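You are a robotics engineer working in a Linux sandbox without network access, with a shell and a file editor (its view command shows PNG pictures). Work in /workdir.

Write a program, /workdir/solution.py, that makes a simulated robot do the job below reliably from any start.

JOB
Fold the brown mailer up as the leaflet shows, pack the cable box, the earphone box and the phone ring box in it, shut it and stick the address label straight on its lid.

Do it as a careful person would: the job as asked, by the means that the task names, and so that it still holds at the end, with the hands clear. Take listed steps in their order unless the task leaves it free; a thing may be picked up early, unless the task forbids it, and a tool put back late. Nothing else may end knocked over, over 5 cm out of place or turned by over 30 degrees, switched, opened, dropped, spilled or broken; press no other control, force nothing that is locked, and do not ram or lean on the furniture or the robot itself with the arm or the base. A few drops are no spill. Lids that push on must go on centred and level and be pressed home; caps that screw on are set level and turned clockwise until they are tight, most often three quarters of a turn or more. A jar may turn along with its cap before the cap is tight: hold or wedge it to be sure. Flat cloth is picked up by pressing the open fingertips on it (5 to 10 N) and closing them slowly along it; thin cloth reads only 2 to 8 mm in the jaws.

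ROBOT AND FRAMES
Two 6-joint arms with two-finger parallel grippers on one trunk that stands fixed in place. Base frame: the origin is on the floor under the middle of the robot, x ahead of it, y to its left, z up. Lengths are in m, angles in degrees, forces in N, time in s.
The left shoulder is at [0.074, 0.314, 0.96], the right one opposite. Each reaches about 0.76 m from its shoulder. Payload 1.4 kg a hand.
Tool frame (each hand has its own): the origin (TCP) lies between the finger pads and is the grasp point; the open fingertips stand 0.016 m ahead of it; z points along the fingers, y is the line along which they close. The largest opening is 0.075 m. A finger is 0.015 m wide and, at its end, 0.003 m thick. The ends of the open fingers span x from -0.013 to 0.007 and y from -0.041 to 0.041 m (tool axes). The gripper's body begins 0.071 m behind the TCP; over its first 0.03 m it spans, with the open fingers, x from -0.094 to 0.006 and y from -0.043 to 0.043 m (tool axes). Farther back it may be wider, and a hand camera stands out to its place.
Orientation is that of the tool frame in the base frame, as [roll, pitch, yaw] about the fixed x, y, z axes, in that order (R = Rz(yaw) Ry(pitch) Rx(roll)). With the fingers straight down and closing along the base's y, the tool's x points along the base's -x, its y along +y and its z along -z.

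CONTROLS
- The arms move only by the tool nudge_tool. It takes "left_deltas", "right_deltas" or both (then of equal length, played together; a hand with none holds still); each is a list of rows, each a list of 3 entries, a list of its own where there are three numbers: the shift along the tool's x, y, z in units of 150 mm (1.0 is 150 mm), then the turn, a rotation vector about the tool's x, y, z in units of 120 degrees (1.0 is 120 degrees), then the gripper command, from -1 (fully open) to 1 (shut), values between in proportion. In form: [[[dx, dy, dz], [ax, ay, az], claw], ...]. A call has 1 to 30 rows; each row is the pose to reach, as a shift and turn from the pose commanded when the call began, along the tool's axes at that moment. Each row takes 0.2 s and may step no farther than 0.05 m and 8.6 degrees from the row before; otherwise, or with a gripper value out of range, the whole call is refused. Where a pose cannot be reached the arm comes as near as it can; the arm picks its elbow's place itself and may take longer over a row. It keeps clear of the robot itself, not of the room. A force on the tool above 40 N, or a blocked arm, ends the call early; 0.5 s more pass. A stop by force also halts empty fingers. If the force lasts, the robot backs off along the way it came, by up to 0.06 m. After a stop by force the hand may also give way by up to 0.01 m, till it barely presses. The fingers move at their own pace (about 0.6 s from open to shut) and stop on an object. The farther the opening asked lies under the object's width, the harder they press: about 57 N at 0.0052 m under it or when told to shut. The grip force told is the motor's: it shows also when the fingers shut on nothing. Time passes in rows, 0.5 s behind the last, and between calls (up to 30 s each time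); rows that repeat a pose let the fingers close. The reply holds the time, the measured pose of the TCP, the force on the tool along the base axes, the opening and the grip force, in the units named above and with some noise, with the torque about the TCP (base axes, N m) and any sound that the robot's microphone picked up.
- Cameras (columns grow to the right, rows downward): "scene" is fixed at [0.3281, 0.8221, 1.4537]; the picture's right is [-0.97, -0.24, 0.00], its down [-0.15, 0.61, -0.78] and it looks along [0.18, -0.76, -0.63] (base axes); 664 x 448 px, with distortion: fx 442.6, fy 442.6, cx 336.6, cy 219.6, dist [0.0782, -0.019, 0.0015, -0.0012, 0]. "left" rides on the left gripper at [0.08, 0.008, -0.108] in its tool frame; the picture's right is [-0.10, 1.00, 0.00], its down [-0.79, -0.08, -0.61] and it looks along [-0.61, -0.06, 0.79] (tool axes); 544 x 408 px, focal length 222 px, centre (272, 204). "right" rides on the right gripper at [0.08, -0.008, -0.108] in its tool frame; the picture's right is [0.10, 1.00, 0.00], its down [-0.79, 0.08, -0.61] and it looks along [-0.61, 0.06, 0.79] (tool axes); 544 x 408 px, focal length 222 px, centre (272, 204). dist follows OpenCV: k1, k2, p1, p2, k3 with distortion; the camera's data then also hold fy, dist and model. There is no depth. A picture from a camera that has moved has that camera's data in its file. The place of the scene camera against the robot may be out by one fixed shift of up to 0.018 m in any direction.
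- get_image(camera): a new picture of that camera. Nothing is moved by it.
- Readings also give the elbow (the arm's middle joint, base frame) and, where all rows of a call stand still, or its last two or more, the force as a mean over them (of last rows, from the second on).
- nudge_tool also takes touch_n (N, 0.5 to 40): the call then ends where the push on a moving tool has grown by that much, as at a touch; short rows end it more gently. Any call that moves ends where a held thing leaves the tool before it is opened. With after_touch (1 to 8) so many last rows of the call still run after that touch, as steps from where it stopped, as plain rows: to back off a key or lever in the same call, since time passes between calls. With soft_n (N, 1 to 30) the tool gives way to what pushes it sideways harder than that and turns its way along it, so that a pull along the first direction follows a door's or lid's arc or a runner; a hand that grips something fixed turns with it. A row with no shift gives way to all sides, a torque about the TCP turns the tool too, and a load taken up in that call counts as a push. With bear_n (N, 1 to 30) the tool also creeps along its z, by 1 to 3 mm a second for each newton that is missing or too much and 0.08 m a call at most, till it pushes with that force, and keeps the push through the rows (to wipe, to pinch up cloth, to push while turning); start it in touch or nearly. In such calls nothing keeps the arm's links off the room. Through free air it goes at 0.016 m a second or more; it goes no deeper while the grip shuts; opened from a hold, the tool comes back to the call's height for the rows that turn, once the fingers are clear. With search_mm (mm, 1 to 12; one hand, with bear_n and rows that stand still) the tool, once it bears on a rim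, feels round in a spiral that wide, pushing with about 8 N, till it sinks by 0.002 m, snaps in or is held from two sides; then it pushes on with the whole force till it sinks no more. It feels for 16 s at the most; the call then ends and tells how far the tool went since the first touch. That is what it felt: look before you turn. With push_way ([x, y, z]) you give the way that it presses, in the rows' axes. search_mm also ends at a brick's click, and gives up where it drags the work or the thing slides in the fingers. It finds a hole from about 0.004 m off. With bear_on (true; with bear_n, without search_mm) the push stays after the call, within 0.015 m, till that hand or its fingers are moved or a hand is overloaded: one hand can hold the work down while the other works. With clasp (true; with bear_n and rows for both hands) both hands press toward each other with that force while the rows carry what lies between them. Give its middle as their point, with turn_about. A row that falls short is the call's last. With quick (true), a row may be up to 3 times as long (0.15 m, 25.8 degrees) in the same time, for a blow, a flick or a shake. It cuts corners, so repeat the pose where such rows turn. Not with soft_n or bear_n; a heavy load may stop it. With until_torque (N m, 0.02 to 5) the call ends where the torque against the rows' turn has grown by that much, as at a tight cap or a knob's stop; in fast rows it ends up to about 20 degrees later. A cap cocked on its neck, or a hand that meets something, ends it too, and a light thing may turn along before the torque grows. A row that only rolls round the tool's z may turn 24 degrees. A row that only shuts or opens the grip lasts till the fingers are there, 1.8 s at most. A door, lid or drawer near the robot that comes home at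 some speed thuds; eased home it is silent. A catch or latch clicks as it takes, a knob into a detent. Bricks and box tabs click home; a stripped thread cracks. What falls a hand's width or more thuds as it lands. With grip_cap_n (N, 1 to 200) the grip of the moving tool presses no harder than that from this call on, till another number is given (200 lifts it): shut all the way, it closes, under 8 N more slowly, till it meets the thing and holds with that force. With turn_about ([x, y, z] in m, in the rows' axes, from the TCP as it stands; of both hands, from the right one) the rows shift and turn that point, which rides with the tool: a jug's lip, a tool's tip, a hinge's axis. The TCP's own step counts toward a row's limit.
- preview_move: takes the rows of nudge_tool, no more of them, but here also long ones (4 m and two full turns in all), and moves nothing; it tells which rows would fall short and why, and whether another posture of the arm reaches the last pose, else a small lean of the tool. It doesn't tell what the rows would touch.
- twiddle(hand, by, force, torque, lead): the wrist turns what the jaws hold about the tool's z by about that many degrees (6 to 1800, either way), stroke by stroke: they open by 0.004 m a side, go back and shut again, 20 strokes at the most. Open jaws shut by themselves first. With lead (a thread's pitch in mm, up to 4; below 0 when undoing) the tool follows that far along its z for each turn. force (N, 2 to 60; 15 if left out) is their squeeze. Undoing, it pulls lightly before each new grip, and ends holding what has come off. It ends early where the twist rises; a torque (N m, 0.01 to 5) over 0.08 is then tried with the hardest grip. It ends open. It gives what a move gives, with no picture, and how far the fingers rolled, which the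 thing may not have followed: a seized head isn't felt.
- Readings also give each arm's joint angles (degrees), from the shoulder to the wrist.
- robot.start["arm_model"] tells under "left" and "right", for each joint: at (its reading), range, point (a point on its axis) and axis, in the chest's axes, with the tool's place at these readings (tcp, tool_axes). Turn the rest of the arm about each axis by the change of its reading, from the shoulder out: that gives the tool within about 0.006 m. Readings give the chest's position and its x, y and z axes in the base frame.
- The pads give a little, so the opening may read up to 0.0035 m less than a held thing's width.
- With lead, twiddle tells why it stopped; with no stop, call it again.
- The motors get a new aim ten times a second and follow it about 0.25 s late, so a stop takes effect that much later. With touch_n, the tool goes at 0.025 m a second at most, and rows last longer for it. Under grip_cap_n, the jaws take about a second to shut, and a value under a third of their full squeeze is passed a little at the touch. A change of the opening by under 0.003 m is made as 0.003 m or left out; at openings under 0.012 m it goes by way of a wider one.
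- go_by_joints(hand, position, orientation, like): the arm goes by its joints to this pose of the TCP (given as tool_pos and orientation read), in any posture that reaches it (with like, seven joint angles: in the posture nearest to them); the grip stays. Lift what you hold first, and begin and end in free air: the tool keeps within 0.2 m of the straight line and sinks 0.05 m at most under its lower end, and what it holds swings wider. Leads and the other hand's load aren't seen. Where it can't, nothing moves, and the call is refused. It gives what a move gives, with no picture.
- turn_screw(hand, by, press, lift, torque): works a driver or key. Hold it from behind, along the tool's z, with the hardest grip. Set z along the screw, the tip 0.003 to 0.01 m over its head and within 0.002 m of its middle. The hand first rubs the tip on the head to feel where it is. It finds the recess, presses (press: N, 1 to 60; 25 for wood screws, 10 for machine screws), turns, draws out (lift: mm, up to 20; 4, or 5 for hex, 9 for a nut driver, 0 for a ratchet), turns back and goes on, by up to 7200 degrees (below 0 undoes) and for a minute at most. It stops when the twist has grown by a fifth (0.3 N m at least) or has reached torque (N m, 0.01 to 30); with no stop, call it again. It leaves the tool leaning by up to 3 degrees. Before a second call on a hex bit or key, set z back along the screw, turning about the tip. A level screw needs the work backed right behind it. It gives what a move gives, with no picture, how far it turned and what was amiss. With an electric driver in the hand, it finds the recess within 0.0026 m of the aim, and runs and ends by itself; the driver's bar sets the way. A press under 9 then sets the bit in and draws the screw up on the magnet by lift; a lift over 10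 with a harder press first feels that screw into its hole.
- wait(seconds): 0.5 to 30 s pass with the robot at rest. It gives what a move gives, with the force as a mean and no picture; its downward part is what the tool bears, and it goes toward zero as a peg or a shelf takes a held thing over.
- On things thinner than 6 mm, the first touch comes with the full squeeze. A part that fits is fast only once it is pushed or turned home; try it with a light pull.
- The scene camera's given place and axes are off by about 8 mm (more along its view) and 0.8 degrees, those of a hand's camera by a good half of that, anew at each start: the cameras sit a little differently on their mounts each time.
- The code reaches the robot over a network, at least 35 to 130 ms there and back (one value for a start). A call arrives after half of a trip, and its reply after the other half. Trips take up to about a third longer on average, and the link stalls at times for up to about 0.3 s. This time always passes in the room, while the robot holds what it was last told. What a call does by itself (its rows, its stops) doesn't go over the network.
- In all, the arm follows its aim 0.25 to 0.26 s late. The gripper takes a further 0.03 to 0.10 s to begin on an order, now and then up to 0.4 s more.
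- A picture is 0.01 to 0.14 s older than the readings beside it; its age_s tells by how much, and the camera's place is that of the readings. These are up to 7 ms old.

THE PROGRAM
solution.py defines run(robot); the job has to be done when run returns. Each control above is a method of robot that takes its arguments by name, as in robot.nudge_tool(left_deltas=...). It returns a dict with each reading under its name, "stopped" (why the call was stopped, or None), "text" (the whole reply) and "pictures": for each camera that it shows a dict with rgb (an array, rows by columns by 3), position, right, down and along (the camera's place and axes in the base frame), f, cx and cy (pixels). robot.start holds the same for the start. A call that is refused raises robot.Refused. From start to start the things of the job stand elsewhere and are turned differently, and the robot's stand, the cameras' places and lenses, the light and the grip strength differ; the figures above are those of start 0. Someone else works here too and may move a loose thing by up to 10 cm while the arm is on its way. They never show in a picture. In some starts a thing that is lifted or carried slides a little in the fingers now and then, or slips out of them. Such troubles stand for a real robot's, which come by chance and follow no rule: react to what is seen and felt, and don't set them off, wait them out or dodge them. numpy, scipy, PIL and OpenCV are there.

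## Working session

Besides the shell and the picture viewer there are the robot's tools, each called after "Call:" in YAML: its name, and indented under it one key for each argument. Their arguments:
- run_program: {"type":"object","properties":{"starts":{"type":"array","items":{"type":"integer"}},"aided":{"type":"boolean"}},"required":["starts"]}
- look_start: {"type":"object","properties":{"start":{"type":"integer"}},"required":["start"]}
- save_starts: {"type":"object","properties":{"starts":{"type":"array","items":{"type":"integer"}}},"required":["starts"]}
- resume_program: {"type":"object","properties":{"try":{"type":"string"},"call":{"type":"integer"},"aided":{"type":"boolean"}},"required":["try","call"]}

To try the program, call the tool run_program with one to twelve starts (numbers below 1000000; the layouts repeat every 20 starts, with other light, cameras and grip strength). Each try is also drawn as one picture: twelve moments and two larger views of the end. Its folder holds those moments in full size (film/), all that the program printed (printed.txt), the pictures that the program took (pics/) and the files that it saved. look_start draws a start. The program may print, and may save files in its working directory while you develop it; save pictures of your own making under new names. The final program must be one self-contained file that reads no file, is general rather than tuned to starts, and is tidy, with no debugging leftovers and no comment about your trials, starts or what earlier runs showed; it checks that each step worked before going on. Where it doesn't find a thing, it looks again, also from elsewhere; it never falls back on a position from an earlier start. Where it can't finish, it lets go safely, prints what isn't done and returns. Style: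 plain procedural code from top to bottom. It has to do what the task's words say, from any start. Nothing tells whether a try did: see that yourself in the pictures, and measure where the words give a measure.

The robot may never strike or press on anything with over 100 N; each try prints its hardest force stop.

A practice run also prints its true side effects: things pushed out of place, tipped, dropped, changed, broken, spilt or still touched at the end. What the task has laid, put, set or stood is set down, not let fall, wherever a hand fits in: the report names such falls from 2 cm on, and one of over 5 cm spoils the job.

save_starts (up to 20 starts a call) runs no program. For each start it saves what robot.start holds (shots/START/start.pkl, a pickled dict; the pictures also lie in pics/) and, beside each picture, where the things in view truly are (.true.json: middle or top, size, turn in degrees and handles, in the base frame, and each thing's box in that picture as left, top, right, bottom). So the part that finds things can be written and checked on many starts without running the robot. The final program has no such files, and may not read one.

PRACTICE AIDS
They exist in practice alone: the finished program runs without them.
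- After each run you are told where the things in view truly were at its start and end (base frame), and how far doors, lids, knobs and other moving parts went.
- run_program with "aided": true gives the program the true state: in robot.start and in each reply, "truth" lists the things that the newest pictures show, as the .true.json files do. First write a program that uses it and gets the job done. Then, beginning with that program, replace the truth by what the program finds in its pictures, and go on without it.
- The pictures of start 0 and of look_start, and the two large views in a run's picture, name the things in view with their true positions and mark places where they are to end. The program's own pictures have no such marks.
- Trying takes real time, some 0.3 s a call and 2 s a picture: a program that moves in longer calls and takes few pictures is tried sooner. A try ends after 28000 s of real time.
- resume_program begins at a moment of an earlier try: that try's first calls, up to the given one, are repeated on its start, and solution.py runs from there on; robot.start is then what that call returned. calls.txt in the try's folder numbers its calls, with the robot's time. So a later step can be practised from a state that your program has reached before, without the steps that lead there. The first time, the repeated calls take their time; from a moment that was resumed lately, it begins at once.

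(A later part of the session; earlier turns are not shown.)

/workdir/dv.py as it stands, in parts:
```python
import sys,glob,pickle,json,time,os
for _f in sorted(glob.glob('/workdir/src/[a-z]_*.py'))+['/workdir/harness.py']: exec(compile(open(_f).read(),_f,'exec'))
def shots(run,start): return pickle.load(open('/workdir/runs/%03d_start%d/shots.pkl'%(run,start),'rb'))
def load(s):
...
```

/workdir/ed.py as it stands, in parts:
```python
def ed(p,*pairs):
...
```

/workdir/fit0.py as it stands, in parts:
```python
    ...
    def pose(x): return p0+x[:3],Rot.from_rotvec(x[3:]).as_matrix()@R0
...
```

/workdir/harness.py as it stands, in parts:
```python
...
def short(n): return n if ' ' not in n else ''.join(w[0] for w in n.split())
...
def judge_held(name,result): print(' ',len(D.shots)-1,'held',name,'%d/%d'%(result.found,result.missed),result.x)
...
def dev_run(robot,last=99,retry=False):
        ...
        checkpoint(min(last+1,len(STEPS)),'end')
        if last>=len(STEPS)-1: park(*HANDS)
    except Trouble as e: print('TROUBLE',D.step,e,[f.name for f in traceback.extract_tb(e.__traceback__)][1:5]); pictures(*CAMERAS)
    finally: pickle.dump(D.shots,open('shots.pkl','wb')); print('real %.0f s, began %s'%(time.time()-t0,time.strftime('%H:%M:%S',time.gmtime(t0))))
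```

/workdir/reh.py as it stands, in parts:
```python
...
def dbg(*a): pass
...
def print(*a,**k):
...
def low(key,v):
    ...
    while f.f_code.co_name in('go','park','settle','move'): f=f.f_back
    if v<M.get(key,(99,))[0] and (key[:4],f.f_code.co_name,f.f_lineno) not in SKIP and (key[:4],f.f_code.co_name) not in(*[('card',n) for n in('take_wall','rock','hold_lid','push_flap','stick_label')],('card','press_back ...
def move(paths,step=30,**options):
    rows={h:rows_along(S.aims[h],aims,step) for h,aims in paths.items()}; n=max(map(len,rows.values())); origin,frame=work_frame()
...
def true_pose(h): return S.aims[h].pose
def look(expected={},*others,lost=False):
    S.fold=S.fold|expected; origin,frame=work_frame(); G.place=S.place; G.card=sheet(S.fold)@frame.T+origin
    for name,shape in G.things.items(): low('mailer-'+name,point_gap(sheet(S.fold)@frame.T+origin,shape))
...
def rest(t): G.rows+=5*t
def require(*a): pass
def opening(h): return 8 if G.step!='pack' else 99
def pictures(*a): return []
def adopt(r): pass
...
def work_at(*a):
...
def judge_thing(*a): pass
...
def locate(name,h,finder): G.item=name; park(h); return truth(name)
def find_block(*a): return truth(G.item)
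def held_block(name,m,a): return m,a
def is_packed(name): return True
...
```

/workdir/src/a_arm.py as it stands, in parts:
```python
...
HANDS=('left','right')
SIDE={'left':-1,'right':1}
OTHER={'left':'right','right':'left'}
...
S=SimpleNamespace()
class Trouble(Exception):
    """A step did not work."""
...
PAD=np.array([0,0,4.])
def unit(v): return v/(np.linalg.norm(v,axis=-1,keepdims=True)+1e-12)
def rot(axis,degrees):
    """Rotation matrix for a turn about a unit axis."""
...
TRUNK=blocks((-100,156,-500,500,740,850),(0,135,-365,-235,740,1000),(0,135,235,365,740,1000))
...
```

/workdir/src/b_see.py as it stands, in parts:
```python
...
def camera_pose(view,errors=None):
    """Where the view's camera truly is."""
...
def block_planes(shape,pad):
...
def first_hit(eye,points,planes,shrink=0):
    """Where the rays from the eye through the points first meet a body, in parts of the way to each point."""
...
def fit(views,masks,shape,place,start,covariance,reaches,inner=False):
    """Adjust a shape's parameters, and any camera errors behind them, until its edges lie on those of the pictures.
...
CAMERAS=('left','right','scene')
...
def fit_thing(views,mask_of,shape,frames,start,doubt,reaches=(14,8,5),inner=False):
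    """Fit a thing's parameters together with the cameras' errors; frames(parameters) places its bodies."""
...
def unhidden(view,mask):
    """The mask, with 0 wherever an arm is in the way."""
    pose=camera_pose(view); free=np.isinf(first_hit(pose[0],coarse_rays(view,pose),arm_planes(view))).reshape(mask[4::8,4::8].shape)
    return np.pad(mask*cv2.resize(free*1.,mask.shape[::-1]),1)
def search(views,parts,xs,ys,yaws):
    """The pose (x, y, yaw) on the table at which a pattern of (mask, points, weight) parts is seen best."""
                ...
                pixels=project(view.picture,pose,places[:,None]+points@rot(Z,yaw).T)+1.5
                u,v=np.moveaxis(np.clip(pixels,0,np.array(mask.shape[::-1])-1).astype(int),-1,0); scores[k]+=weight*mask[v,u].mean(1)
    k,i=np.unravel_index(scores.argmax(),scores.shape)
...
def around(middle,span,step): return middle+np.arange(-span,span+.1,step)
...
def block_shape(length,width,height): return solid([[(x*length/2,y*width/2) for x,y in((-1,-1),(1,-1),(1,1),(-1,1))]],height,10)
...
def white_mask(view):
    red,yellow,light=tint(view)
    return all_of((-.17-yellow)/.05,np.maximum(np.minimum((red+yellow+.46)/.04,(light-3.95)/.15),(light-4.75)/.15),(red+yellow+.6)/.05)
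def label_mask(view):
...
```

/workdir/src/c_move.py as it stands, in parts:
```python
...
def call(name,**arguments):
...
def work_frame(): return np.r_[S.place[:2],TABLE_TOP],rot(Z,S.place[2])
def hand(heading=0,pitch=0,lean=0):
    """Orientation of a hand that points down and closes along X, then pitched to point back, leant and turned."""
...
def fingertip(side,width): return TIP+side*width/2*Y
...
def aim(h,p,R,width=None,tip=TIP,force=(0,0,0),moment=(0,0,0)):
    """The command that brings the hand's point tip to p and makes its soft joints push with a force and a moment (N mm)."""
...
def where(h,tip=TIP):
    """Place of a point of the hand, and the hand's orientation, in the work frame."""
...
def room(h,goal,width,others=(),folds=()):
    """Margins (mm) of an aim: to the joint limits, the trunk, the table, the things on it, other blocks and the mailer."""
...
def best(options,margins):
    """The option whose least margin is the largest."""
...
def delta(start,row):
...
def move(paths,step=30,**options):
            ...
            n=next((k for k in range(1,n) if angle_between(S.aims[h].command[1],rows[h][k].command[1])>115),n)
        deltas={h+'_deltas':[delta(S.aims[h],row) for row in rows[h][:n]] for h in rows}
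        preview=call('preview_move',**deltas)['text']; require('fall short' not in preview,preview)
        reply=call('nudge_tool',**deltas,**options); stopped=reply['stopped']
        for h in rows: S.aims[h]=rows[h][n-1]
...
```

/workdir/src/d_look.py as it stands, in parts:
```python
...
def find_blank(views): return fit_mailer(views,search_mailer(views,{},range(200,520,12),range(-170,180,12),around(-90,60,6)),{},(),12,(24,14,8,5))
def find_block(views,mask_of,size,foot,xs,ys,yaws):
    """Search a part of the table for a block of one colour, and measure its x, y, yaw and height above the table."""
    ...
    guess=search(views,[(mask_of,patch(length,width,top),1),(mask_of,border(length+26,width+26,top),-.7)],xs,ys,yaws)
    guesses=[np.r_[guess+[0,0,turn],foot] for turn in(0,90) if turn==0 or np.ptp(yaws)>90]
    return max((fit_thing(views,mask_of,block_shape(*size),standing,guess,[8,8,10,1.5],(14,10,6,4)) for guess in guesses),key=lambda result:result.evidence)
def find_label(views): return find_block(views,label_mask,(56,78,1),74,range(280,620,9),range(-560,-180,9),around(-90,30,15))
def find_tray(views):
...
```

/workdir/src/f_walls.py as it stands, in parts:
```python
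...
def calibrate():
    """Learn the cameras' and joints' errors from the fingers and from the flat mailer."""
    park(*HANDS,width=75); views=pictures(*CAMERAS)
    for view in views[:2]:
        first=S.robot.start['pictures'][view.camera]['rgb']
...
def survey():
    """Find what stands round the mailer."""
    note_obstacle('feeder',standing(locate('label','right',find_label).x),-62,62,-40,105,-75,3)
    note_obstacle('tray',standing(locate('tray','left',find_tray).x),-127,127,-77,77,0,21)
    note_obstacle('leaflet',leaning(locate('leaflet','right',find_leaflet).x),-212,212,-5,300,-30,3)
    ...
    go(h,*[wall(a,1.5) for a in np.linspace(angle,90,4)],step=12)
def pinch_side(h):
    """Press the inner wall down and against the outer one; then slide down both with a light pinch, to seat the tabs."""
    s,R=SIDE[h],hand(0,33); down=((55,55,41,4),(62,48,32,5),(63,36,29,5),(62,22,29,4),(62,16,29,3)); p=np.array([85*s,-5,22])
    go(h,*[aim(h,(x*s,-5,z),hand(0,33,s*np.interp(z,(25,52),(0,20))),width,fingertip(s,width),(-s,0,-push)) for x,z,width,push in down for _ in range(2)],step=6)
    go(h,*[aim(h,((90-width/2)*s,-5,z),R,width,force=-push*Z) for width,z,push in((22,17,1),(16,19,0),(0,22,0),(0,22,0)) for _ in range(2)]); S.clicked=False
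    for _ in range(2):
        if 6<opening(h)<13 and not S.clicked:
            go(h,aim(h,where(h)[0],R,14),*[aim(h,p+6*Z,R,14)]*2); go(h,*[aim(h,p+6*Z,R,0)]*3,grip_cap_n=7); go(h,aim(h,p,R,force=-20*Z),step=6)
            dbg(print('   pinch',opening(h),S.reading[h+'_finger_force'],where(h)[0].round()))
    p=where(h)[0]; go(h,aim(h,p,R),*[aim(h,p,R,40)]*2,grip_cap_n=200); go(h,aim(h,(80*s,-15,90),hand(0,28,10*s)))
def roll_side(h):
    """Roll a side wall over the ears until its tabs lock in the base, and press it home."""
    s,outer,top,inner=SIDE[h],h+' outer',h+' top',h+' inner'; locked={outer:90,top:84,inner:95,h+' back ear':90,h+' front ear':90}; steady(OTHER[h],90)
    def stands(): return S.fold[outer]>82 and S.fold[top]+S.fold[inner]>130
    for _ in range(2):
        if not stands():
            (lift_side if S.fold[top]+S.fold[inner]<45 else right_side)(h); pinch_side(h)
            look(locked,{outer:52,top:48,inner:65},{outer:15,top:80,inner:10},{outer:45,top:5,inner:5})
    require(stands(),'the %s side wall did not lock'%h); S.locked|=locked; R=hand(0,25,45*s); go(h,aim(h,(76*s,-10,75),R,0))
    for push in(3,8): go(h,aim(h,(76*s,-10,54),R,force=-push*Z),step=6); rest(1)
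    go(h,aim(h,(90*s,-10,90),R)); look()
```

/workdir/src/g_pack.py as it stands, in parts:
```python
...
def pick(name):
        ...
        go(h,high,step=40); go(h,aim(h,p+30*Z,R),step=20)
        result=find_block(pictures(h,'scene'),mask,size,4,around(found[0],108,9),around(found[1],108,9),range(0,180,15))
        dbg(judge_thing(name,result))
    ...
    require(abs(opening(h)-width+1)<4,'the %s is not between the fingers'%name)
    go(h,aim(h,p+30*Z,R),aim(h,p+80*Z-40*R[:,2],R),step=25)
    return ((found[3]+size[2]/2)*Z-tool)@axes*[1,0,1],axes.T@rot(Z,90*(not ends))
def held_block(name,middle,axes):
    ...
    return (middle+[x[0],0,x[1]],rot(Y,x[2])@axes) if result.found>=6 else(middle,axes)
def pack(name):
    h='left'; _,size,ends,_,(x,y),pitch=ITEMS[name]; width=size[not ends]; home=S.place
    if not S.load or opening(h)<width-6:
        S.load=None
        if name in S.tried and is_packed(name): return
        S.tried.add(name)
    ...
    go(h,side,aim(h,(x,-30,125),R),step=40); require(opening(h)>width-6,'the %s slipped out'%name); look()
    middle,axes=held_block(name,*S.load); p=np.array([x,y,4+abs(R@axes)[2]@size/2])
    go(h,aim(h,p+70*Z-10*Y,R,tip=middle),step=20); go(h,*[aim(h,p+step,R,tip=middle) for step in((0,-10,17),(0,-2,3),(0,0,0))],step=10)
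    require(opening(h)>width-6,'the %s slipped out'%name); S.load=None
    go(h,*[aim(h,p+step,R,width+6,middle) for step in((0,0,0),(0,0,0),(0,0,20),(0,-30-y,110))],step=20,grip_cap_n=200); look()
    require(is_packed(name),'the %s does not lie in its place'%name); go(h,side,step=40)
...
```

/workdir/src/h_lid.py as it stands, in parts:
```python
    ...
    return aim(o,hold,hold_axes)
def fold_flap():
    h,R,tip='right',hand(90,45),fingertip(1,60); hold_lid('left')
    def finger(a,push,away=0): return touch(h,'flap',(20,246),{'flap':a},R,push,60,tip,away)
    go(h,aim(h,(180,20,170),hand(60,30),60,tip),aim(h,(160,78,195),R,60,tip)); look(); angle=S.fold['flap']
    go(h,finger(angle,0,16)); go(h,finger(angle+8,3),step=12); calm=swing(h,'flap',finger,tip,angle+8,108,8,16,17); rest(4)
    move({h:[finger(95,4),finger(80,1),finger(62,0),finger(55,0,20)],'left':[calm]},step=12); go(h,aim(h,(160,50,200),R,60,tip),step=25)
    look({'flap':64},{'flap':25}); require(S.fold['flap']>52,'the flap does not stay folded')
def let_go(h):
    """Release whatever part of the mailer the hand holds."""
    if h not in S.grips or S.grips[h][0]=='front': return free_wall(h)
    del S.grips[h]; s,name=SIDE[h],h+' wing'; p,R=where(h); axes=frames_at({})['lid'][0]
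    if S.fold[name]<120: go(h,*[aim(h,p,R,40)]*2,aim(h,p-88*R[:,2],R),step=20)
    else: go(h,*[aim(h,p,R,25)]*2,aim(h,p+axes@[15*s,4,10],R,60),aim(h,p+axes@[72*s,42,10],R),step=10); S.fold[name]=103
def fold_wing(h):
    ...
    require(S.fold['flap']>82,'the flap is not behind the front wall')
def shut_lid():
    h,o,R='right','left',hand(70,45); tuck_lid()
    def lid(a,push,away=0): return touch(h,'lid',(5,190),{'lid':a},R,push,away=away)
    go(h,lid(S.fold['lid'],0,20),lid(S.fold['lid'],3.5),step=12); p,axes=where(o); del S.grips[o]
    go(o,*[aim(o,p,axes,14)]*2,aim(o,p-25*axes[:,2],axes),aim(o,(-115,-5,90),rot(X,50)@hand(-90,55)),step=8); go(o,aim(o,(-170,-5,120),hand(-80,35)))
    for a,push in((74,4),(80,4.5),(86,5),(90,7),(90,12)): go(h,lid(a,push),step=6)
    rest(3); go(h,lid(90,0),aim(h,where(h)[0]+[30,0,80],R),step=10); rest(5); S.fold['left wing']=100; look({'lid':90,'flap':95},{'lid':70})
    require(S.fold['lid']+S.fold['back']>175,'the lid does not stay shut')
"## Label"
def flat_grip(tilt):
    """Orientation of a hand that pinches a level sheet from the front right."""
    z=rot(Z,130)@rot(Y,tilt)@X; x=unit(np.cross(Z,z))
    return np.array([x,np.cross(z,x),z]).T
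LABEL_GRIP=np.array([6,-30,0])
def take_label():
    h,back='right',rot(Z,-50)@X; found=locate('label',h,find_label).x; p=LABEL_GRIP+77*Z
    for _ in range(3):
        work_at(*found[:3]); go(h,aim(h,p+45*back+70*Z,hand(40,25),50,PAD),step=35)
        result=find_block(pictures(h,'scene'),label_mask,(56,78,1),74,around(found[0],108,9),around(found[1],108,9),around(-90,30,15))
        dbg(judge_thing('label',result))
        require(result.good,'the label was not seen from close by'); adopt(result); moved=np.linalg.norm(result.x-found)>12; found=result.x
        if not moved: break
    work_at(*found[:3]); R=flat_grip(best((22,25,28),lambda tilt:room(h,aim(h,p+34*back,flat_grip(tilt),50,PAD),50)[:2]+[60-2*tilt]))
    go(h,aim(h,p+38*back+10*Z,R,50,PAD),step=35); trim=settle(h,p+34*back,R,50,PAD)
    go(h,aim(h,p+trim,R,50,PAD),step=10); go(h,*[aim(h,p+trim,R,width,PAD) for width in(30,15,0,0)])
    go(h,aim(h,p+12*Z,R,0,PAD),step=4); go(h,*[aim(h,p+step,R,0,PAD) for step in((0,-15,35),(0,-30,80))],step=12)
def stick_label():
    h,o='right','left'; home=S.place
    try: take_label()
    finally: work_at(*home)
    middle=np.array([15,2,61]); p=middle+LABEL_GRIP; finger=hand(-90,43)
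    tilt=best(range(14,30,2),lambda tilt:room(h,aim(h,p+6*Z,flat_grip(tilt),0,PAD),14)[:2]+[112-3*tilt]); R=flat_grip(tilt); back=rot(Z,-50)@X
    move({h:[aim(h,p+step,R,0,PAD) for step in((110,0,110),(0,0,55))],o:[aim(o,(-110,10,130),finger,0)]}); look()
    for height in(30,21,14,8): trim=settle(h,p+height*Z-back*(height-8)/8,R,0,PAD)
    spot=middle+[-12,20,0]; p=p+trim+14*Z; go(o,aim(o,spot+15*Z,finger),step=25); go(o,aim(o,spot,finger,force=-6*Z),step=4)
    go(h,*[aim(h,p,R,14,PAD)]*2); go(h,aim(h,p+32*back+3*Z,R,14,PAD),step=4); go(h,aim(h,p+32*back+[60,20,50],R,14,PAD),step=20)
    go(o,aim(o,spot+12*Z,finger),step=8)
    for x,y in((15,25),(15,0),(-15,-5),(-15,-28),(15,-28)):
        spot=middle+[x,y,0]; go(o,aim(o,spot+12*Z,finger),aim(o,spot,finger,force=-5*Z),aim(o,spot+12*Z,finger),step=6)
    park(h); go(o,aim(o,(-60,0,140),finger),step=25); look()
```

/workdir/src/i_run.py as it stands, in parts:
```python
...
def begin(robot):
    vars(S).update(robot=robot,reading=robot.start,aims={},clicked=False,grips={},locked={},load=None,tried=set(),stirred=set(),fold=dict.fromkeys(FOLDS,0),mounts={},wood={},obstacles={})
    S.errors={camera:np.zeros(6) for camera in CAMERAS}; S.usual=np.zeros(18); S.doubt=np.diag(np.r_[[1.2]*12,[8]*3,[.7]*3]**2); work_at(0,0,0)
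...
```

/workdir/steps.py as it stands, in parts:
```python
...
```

View /workdir/v/a.png

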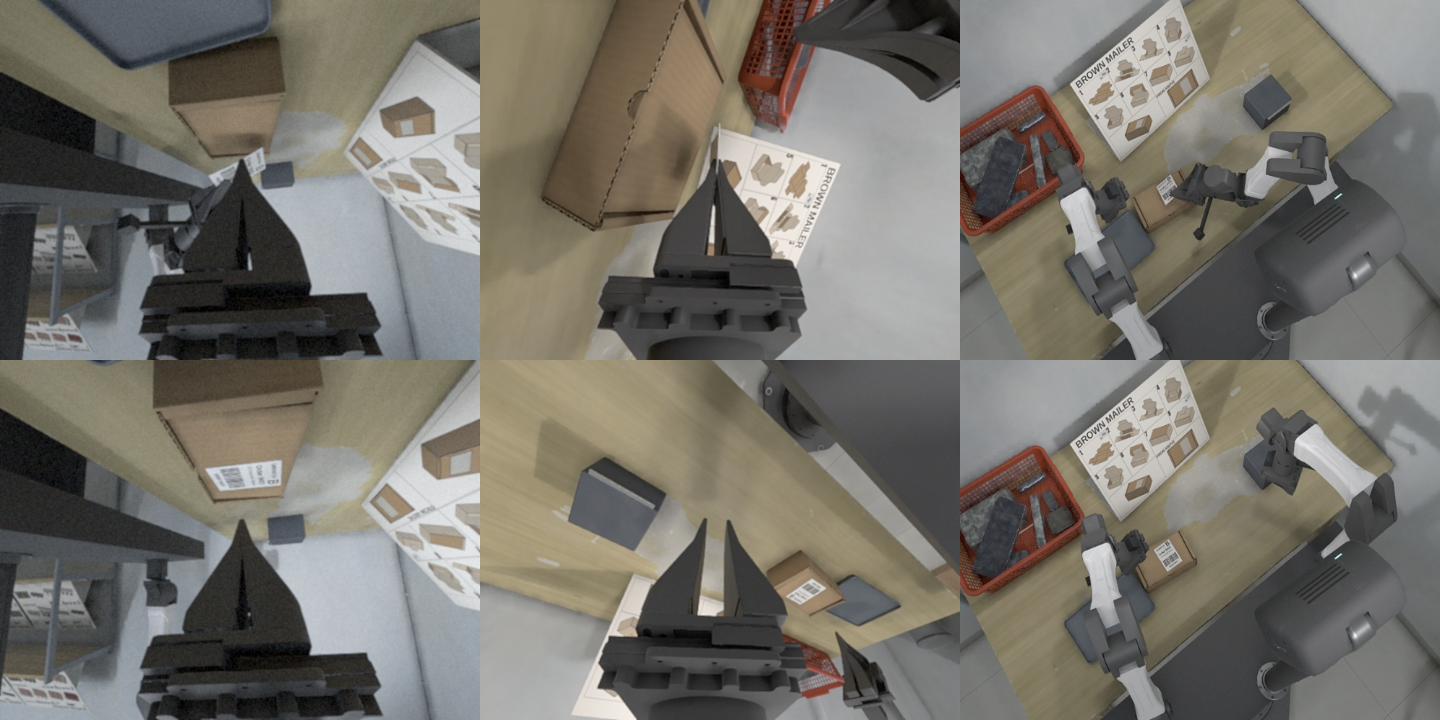

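```bash
cd /workdir; cat > t.py <<'E'
from ed import ed
ed('b',"np.minimum((red+yellow+.46)/.04,(light-3.95)/.15)","np.minimum((red+yellow+.425)/.035,(light-3.95)/.15)",
"""        pose=camera_pose(view)
        for mask_of,points,weight in parts:""","""        pose=camera_pose(view); shown=first_hit(pose[0],places,block_planes(S.obstacles.get('leaflet',TRUNK),0))>1
        for mask_of,points,weight in parts:""","scores[k]+=weight*mask[v,u].mean(1)","scores[k]+=weight*mask[v,u].mean(1)*shown")
ed('d',"def find_block(views,mask_of,size,foot,xs,ys,yaws):","def find_block(views,mask_of,size,foot,xs,ys,yaws,*known):",
"if turn==0 or np.ptp(yaws)>90]","if turn==0 or np.ptp(yaws)>90]+list(known)","[8,8,10,1.5],(14,10,6,4))","[8,8,10,1.5],(22,14,10,6,4))",
"def find_label(views):",'''def held_block(h,views,mask_of,size,middle,axes):
    """Measure how a block sits in a hand now, from its middle and its axes in the tool frame as it was taken."""
    p,R=true_pose(h); poses=[camera_pose(view) for view in views]
    def moved(x): return middle+[x[0],0,x[1]],rot(Y,x[2])@axes
    def place(x):
        centre,turn=moved(x); turn=R@turn
        return turn[None],(p+R@centre-turn[:,2]*size[2]/2)[None],poses
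    result=fit(views,[mask_of(view) for view in views],block_shape(*size),place,np.zeros(3),np.diag([4.,3,5])**2,(24,14,8) if views[0].camera==h else(8,5,4))
    dbg(judge_held('',result))
    return moved(result.x*(result.found>=6))
def find_label(views):''')
ed('c',"def move(paths,step=30,**options):",'''def checked_deltas(rows,n):
    """The first n rows as the robot takes them; where an arm would touch the trunk, they are edged away from it."""
    for _ in range(4):
        deltas={h+'_deltas':[delta(S.aims[h],row) for row in rows[h][:n]] for h in rows}
        preview=call('preview_move',**deltas)['text']; short=re.search(r'(left|right) hand would fall short: row (\\d+)',preview)
        if 'fall short' not in preview: return deltas
        require(short and 'body' in preview,preview); h,first=short[1],int(short[2])-1
        dbg(print('   edged',preview[:110]))
        rows[h][first:]=[SimpleNamespace(command=(row.command[0]+5*X,row.command[1]),pose=row.pose,width=row.width) for row in rows[h][first:]]
    raise Trouble(preview)
def move(paths,step=30,**options):''',
"""        deltas={h+'_deltas':[delta(S.aims[h],row) for row in rows[h][:n]] for h in rows}
        preview=call('preview_move',**deltas)['text']; require('fall short' not in preview,preview)
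        reply=call('nudge_tool',**deltas,**options)""","""        reply=call('nudge_tool',**checked_deltas(rows,n),**options)""")
ed('f','''    """Find what stands round the mailer."""
''','''    """Find what stands round the mailer."""
    S.obstacles={}
''')
s=open('src/f_walls.py').read(); i=s.index('def pinch_side(')
s=s[:i]+'''def pinch_side(h):
    """Press the inner wall down and pinch it against the outer one."""
    s=SIDE[h]; down=((55,55,41,4),(62,48,32,5),(63,36,29,5),(62,22,29,4),(62,16,29,3))
    go(h,*[aim(h,(x*s,-5,z),hand(0,33,s*np.interp(z,(25,52),(0,20))),width,fingertip(s,width),(-s,0,-push)) for x,z,width,push in down for _ in range(2)],step=6)
    go(h,*[aim(h,((90-width/2)*s,-5,z),hand(0,33),width,force=-push*Z) for width,z,push in((22,17,1),(16,19,0),(0,22,0),(0,22,0)) for _ in range(2)])
def seat_tabs(h):
    """Slide down the double wall with a light pinch until its tabs click into the base."""
    s,R=SIDE[h],hand(0,33); p=np.array([85*s,-5,22])
    for width in(8.5,8,8.9):
        if S.clicked or opening(h)<6: break
        go(h,*[aim(h,spot,R,14) for spot in(where(h)[0],p+6*Z,p+6*Z)]); go(h,*[aim(h,p+6*Z,R,width)]*3); go(h,aim(h,p,R,force=-16*Z),step=6)
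        dbg(print('   pinch %.1f %.0f'%(opening(h),S.reading[h+'_finger_force']),where(h)[0].round()))
    p=where(h)[0]; go(h,aim(h,p,R),*[aim(h,p,R,40)]*2); go(h,aim(h,(80*s,-15,90),hand(0,28,10*s)))
def press_side(h):
    s=SIDE[h]; R=hand(0,25,45*s); go(h,aim(h,(76*s,-10,75),R,0))
    for push in(3,8): go(h,aim(h,(76*s,-10,54),R,force=-push*Z),step=6); rest(1)
    go(h,aim(h,(90*s,-10,90),R))
def roll_side(h):
    """Roll a side wall over the ears until its tabs lock in the base, and press it home."""
    s,names=SIDE[h],[h+' '+name for name in('outer','top','inner','back ear','front ear')]; steady(OTHER[h],90)
    locked,*loose=[dict(zip(names,angles)) for angles in((90,84,95,90,90),(52,48,65,90,90),(50,25,73,90,90),(15,80,10,103,103),(45,5,5,103,103))]
    expected,pressed={name:S.fold[name] for name in names},False
    for turn in range(8):
        look(expected,*loose); expected=locked; outer,top,inner=[S.fold[name] for name in names[:3]]; stands=outer>82 and top+inner>130
        if turn==7 or stands and pressed and S.clicked: break
        if not stands: S.clicked=False; (lift_side if top+inner<45 else right_side)(h); pinch_side(h); seat_tabs(h)
        elif pressed: go(h,*[aim(h,(85*s,-5,z),hand(0,33),24) for z in(90,90,28)],step=15); seat_tabs(h)
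        else: press_side(h)
        pressed=stands and not pressed
    require(stands,'the %s side wall did not lock'%h); S.locked|=locked
'''
open('src/f_walls.py','w').write(s)

s=open('src/g_pack.py').read(); i=s.index('def held_block('); j=s.index('def pack(')
open('src/g_pack.py','w').write(s[:i]+s[j:])
ed('g',"around(found[1],108,9),range(0,180,15))","around(found[1],108,9),range(0,180,15),found)",
"middle,axes=held_block(name,*S.load)","middle,axes=held_block(h,pictures(h),mask,size,*S.load)","h='left'; _,size,ends,_,(x,y),pitch","h='left'; mask,size,ends,_,(x,y),pitch",
"    go(h,aim(h,p+30*Z,R),aim(h,p+80*Z-40*R[:,2],R),step=25)\n","    way=[aim(h,p+up,R) for up in(0*Z,30*Z,80*Z-40*R[:,2])]; S.way_back[h]=way[::-1]; go(h,*way[1:],step=25)\n",
"S.load=None\n        if name in S.tried","S.load=None; S.way_back.clear()\n        if name in S.tried",
"slipped out'%name); S.load=None\n","slipped out'%name); S.load=None; S.way_back.clear()\n")
s=open('src/h_lid.py').read(); i=s.index('def fold_flap('); j=s.index('def let_go(')
s=s[:i]+'''def fold_flap():
    """Break the flap's crease with a short, hard stroke, and then swing the flap over."""
    h,R,tip='right',hand(90,45),fingertip(1,60); hold_lid('left')
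    def finger(a,push,away=0): return touch(h,'flap',(20,246),{'flap':a},R,push,60,tip,away,.2*push*frames_at({'flap':a})['flap'][0][:,1])
    go(h,aim(h,(180,20,170),hand(60,30),60,tip),aim(h,(160,78,195),R,60,tip)); look()
    for end,push in[(42,10)]*int(S.fold['flap']<8)+[(102,6)]*2:
        angle=S.fold['flap']
        if angle>55: break
        go(h,aim(h,(160,78,195),R,60,tip),finger(angle,0,16)); go(h,finger(angle+8,3),step=12); calm=swing(h,'flap',finger,tip,angle+8,end,push,16,17); rest(5)
        move({h:[finger(.88*end,4),finger(.74*end,1),finger(.57*end,0),finger(.5*end,0,20)],'left':[calm]},step=12); go(h,aim(h,(160,50,200),R,60,tip),step=25)
        look({'flap':.6*end},{'flap':.3*end})
    require(S.fold['flap']>55,'the flap does not stay folded')
'''+s[j:]
i=s.index('def shut_lid(')
s=s[:i]+'''def shut_lid():
    h,o,R='right','left',hand(70,45)
    def lid(a,push,away=0,drag=0): return touch(h,'lid',(5,190),{'lid':a},R,push,away=away,drag=drag)
    if o in S.grips:
        tuck_lid(); go(h,lid(S.fold['lid'],0,20),lid(S.fold['lid'],3.5,drag=X),step=12)
        p,axes=where(o); p=p-8*frames_at({})['lid'][0][:,2]; del S.grips[o]; S.fold['left wing']=103
        go(o,*[aim(o,p,axes,30)]*2,aim(o,p-25*axes[:,2],axes),aim(o,(-115,-5,98),rot(X,50)@hand(-90,55)),step=8); go(o,aim(o,(-170,-5,120),hand(-80,35)))
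        look({'lid':72,'flap':100},{'lid':52,'flap':60})
    else: go(h,aim(h,(120,-20,170),R,0),lid(S.fold['lid'],0,20))
    require(S.fold['lid']>60 and S.fold['flap']>80,'the flap is not behind the front wall')
    for a,push in((74,4),(80,4.5),(86,5),(90,7),(90,12)): go(h,lid(max(a,S.fold['lid']),push),step=6)
    rest(3); go(h,lid(90,0),aim(h,where(h)[0]+[30,0,80],R),step=10); rest(5); look({'lid':90,'flap':90},{'lid':70},{'lid':52,'flap':60})
    require(S.fold['lid']+S.fold['back']>175,'the lid does not stay shut')
"## Label"
LABEL=(56,78,1)
"# The fingers' place on the label, and the label's place on the lid."
LABEL_GRIP=np.array([6,-30,0])
LABEL_SPOT=np.array([15,2,61])
def flat_grip(tilt):
    """Orientation of a hand that pinches a level sheet from the front right."""
    z=rot(Z,130)@rot(Y,tilt)@X; x=unit(np.cross(Z,z))
    return np.array([x,np.cross(z,x),z]).T
def take_label():
    h,back='right',rot(Z,-50)@X; found=locate('label',h,find_label).x; p=LABEL_GRIP+77*Z
    for _ in range(3):
        work_at(*found[:3]); go(h,aim(h,p+45*back+70*Z,hand(40,25),50,PAD),step=35)
        result=find_block(pictures(h,'scene'),label_mask,LABEL,74,around(found[0],108,9),around(found[1],108,9),around(-90,30,15),found)
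        dbg(judge_thing('label',result))
        require(result.good,'the label was not seen from close by'); adopt(result); moved=np.linalg.norm(result.x-found)>12; found=result.x
        if not moved: break
    work_at(*found[:3]); R=flat_grip(best((22,25,28),lambda tilt:room(h,aim(h,p+34*back,flat_grip(tilt),50,PAD),50)[:2]+[60-2*tilt]))
    go(h,aim(h,p+38*back+10*Z,R,50,PAD),step=35); trim=settle(h,p+34*back,R,50,PAD)
    go(h,aim(h,p+trim,R,50,PAD),step=10); go(h,*[aim(h,p+trim,R,width,PAD) for width in(30,15,0,0)])
    way=[aim(h,p+up,R,0,PAD) for up in(0*Z,12*Z,(0,-15,35),(0,-30,80))]; go(h,way[1],step=4); go(h,*way[2:],step=12)
    require(opening(h)>.12,'the label is not between the fingers'); S.way_back[h]=way[::-1]
def lay_label():
    """Bring the label down on the lid, hold it there with the other hand and draw the fingers out."""
    h,o,finger='right','left',hand(-90,43); p=LABEL_SPOT+LABEL_GRIP; flat=flat_grip(0)
    tilt=best(range(14,30,2),lambda tilt:room(h,aim(h,p+6*Z,flat_grip(tilt),0,PAD),14)[:2]+[112-3*tilt])
    move({h:[aim(h,p+step,flat_grip(tilt),0,PAD) for step in((110,0,110),(0,0,55))],o:[aim(o,(-110,10,130),finger,0)]}); look()
    require(opening(h)>.12,'the label slipped out'); middle,axes=held_block(h,pictures('scene'),label_mask,LABEL,PAD-LABEL_GRIP@flat,flat.T)
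    "# A slanting label turns as it falls flat."
    turn=rot(Z,-tilt**2/130)@(flat@axes).T; R,back=turn@flat_grip(tilt),turn@rot(Z,-50)@X; p=LABEL_SPOT+turn@flat@(PAD-middle)
    dbg(print('   tilt',tilt))
    for height in(30,21,14,8): trim=settle(h,p+height*Z-back*(height-8)/8,R,0,PAD)
    spot=LABEL_SPOT+[-12,20,0]; p=p+trim+14*Z; go(o,aim(o,spot+15*Z,finger),step=25); go(o,aim(o,spot,finger,force=-6*Z),step=4)
    S.way_back.clear(); S.labelled=True; go(h,*[aim(h,p,R,14,PAD)]*2); go(h,aim(h,p+32*back+3*Z,R,14,PAD),step=4)
    go(h,aim(h,p+32*back+[60,20,50],R,14,PAD),step=20); go(o,aim(o,spot+12*Z,finger),step=8)
def stick_label():
    o,finger,home='left',hand(-90,43),S.place
    if not S.labelled:
        try:
            if not S.way_back or opening('right')<.12: S.way_back.clear(); take_label()
        finally: work_at(*home)
        lay_label()
    for x,y in((15,25),(15,0),(-15,-5),(-15,-28),(15,-28)):
        spot=LABEL_SPOT+[x,y,0]; go(o,aim(o,spot+12*Z,finger,0),step=20); go(o,aim(o,spot,finger,force=-5*Z),aim(o,spot+12*Z,finger),step=6)
    park('right'); go(o,aim(o,(-60,0,140),finger),step=25); look(); origin,frame=work_frame(); wanted=np.r_[(origin+frame@LABEL_SPOT)[:2],S.place[2],59]
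    result=fit_thing(pictures(*CAMERAS),label_mask,block_shape(*LABEL),standing,wanted,[5,5,5,1],(18,10,6))
    dbg(print('   label off',(result.x-wanted).round(),result.found,result.missed))
    require(result.good and(abs(result.x-wanted)<(15,15,8,5)).all(),'the label does not lie straight on the lid')
    require(S.fold['lid']+S.fold['back']>175,'the lid does not stay shut'); park(*HANDS)
'''
open('src/h_lid.py','w').write(s)
ed('d',"find_block(views,label_mask,(56,78,1),74","find_block(views,label_mask,LABEL,74")
ed('i',"load=None,","load=None,way_back={},labelled=False,")
open('src/i_run.py','a').write('''def give_up():
    """Put back what is in the hands and stand clear."""
    try:
        withdraw()
        for h,way in S.way_back.items():
            go(h,*way,step=15); width=min(opening(h)+14,75)
            go(h,*[SimpleNamespace(**vars(goal)|{'width':width}) for goal in(way[-1],*way[::-1])],step=15); park(h)
    except Trouble as trouble: print('The hands did not get clear: %s.'%trouble)
def run(robot):
    begin(robot)
    for k,step in enumerate(STEPS):
        try: attempt(*step)
        except Trouble:
            give_up(); print('Not done:',', '.join(' '.join([job.__name__.replace('_',' '),*parts]) for job,*parts in STEPS[k:]))
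            return
    print('The mailer is folded, packed, shut and labelled.')
''')
ed('harness.py',"pictures(*CAMERAS)\n    finally","pictures(*CAMERAS); give_up()\n    finally","        if last>=len(STEPS)-1: park(*HANDS)\n","")
ed('reh.py',"def held_block(name,m,a): return m,a","def held_block(h,v,k,s,m,a): return m,a\ndef fit_thing(v,m,s,f,x,*a): return SimpleNamespace(x=x,good=True,found=1,missed=0)",
"G.place=S.place; G.card=","S.clicked=True; G.place=S.place; G.card=","('card','roll_side'),","('card','roll_side'),('card','pinch_side'),('card','seat_tabs'),('card','press_side'),")
E
python3 t.py; cat > t.py <<'E'
from dv import *
import dv
for k in (4,9,14):
    s=shots(92,k)[-2]; views=load(s); S.way_back={}; flat=flat_grip(0); R=where('right')[1]
    m,a=held_block('right',views[2:],label_mask,LABEL,PAD-LABEL_GRIP@flat,flat.T); print('tilt',np.degrees(np.arcsin(-R[2,2])),'turn',np.degrees(np.arctan2((flat@a)[1,0],(flat@a)[0,0])),flat@(PAD-m))
    s=shots(92,k)[-1]; views=load(s); origin,frame=work_frame(); wanted=np.r_[(origin+frame@LABEL_SPOT)[:2],S.place[2],59]
    r=fit_thing(views,label_mask,block_shape(*LABEL),standing,wanted,[5,5,5,1],(18,10,6)); print(r.x-wanted,r.found,r.missed)
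for run,k in [(92,k) for k in (1,4,9,10,12,14,15,18)]+[(91,3)]:
    out=[]; n=0
    for i,s in enumerate(shots(run,k)):
        if 'pick' not in s['tag'] or n>7: continue
        name=list(ITEMS)[len(s['S']['tried'])-1]; t=s['truth'].get(name); views=load(s); mask,size=ITEMS[name][:2]; n+=1
        if s['tag'].startswith('locate'): r=find_block(views,mask,size,4,range(190,700,9),range(0,620,9),range(0,180,15)); found=r.x
        else: r=find_block(views,mask,size,4,around(found[0],108,9),around(found[1],108,9),range(0,180,15),found)
        e=r.x[:2]-np.array(t['centre'][:2])*1000; out.append('%s%s %d/%d %d,%d%s'%(name[0],s['tag'][0],r.found,r.missed,*e,'' if r.good else ' BAD'))
    print(k,' | '.join(out),flush=True)
E
time python3 t.py
```

```text
  -1 held  42/0 [-0.7 -0.5  1.2]
tilt 25.81933757689786 turn 1.2170390626230685 [  5.1 -30.    0. ]
[-0.7 -0.   6.   0.2] 122 0
  -1 held  40/0 [-0.1 -1.8 -0.1]
tilt 26.097501894164964 turn -0.11373933690214005 [  4.8 -28.7   0. ]
[-1.5 -1.4  5.1  0.6] 124 0
  -1 held  32/0 [-0.1 -3.2  0.4]
tilt 24.22659566147796 turn 0.41148305719193057 [  3.9 -27.6   0. ]
[-1.4 -1.7  5.4  0.2] 122 0
1 cl 58/0 10,-4 | cp 51/0 11,-4 | cl 0/0 -4,122 BAD | cl 0/0 -157,14 BAD | cl 16/12 10,-2 BAD | cl 0/0 95,185 BAD | cl 1/0 -176,212 BAD | cl 0/0 5,113 BAD
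4 cl 48/3 2,-4 | cp 31/0 2,-4 | el 49/0 4,-4 | ep 23/1 9,-1 | pl 23/0 2,-5 | pp 22/0 8,-3
9 cl 49/0 -2,-3 | cp 23/5 -2,-2 | cl 60/0 -3,-3 | cp 28/0 -1,-2 | el 33/0 -1,-5 | ep 17/7 -4,-7 BAD | el 27/0 -2,-5 | ep 20/4 -4,-8
10 cl 60/0 5,0 | cp 28/0 5,4 | el 34/0 4,0 | ep 30/3 4,-1 | pl 24/0 4,0 | pp 22/0 3,-2
12 cl 34/0 -15,9 | cp 31/0 -17,9 | el 18/2 -12,6 | el 43/7 -17,9 | el 34/21 236,-238 BAD | el 30/17 -17,9 BAD | el 24/0 -19,6 | el 20/5 -11,6
14 cl 31/0 -17,12 | cp 40/0 -18,12 | el 36/0 -17,10 | ep 24/0 -15,12 | pl 40/0 -16,8 | pp 27/0 -15,8
15 cl 45/11 -8,0 | cp 29/2 -9,0 | el 49/0 -8,0 | ep 29/0 -9,0 | el 48/0 -8,0 | ep 28/0 -10,0 | el 48/0 -8,0 | ep 29/0 -9,0
18 cl 30/0 22,-15 | cp 28/0 30,-16 | el 26/22 216,-255 BAD | el 43/0 23,-16 | ep 24/0 24,-15 | pl 22/0 11,-17 | pp 22/0 22,-24 | pp 22/0 23,-20
3 cl 30/8 10,-6 | cp 32/0 7,-3 | el 35/3 7,-5 | ep 36/6 8,-5 | pl 51/0 8,-4 | pp 39/0 9,-3
real	0m26.069s
user	0m38.118s
sys	0m1.664s
```

```bash
cd /workdir; ls; wc -l src/*.py; cat mk.sh; cat rr.sh; nproc
```

```text
__pycache__
bound.pkl
box.py
c1.py
c2.py
c3.py
c4.py
c5.py
cal.py
cal_10.json
cal_7.json
d1.py
d2.py
d3.py
d4.py
d5.py
d6.py
dev.py
dr.sh
dry.py
ds.py
dv.py
e1.py
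e2.py
e3.py
e4.py
e5.py
e6.py
ed.py
err.pkl
f1.py
f2.py
f3.py
f4.py
f5.py
f6.py
f7.py
fit0.py
g1.py
g2.py
g3.py
g4.py
g5.py
geo.py
geo0.py
h1.py
h2.py
h3.py
harness.py
k1.py
kin.py
last.py
lay.py
lib.py
m10.pkl
mk.sh
mont.py
obst.pkl
pics
r1.txt
r2.txt
rect.py
reh.py
rr.sh
runs
shots
snap
solution.py
solution_dev.py
sph.npy
src
st
start0
steps.py
steps_old.py
t.py
t1.py
t2.py
t3.pkl
t3.py
t4.pkl
t4.py
t5.pkl
t5.py
t6.py
t7.py
t8.py
tex.npy
v
  139 src/a_arm.py
  219 src/b_see.py
  109 src/c_move.py
   81 src/d_look.py
   45 src/e_hold.py
  217 src/f_walls.py
   56 src/g_pack.py
  137 src/h_lid.py
   50 src/i_run.py
 1053 total
#!/bin/bash
# usage: mk.sh "args of dev_run"
cd /workdir; mkdir -p snap; n=snap/$(date +%d%H%M%S).py; cat src/[a-z]_*.py harness.py > $n; echo "BUILT='mk.sh'" >> $n; echo "def run(robot): dev_run(robot,$1)" >> $n; cp $n solution.py; python3 -c "import ast;ast.parse(open('solution.py').read())"
#!/bin/bash
cd /workdir; export OMP_NUM_THREADS=1 OPENBLAS_NUM_THREADS=1
python3 reh.py $1 0 1 2 3 4 5 6 7 8 9 $2 $3 > r1.txt & python3 reh.py $1 10 11 12 13 14 15 16 17 18 19 $2 $3 > r2.txt; wait; cat r1.txt r2.txt | cut -c1-200 | grep -v "^   .*: $"
2
```

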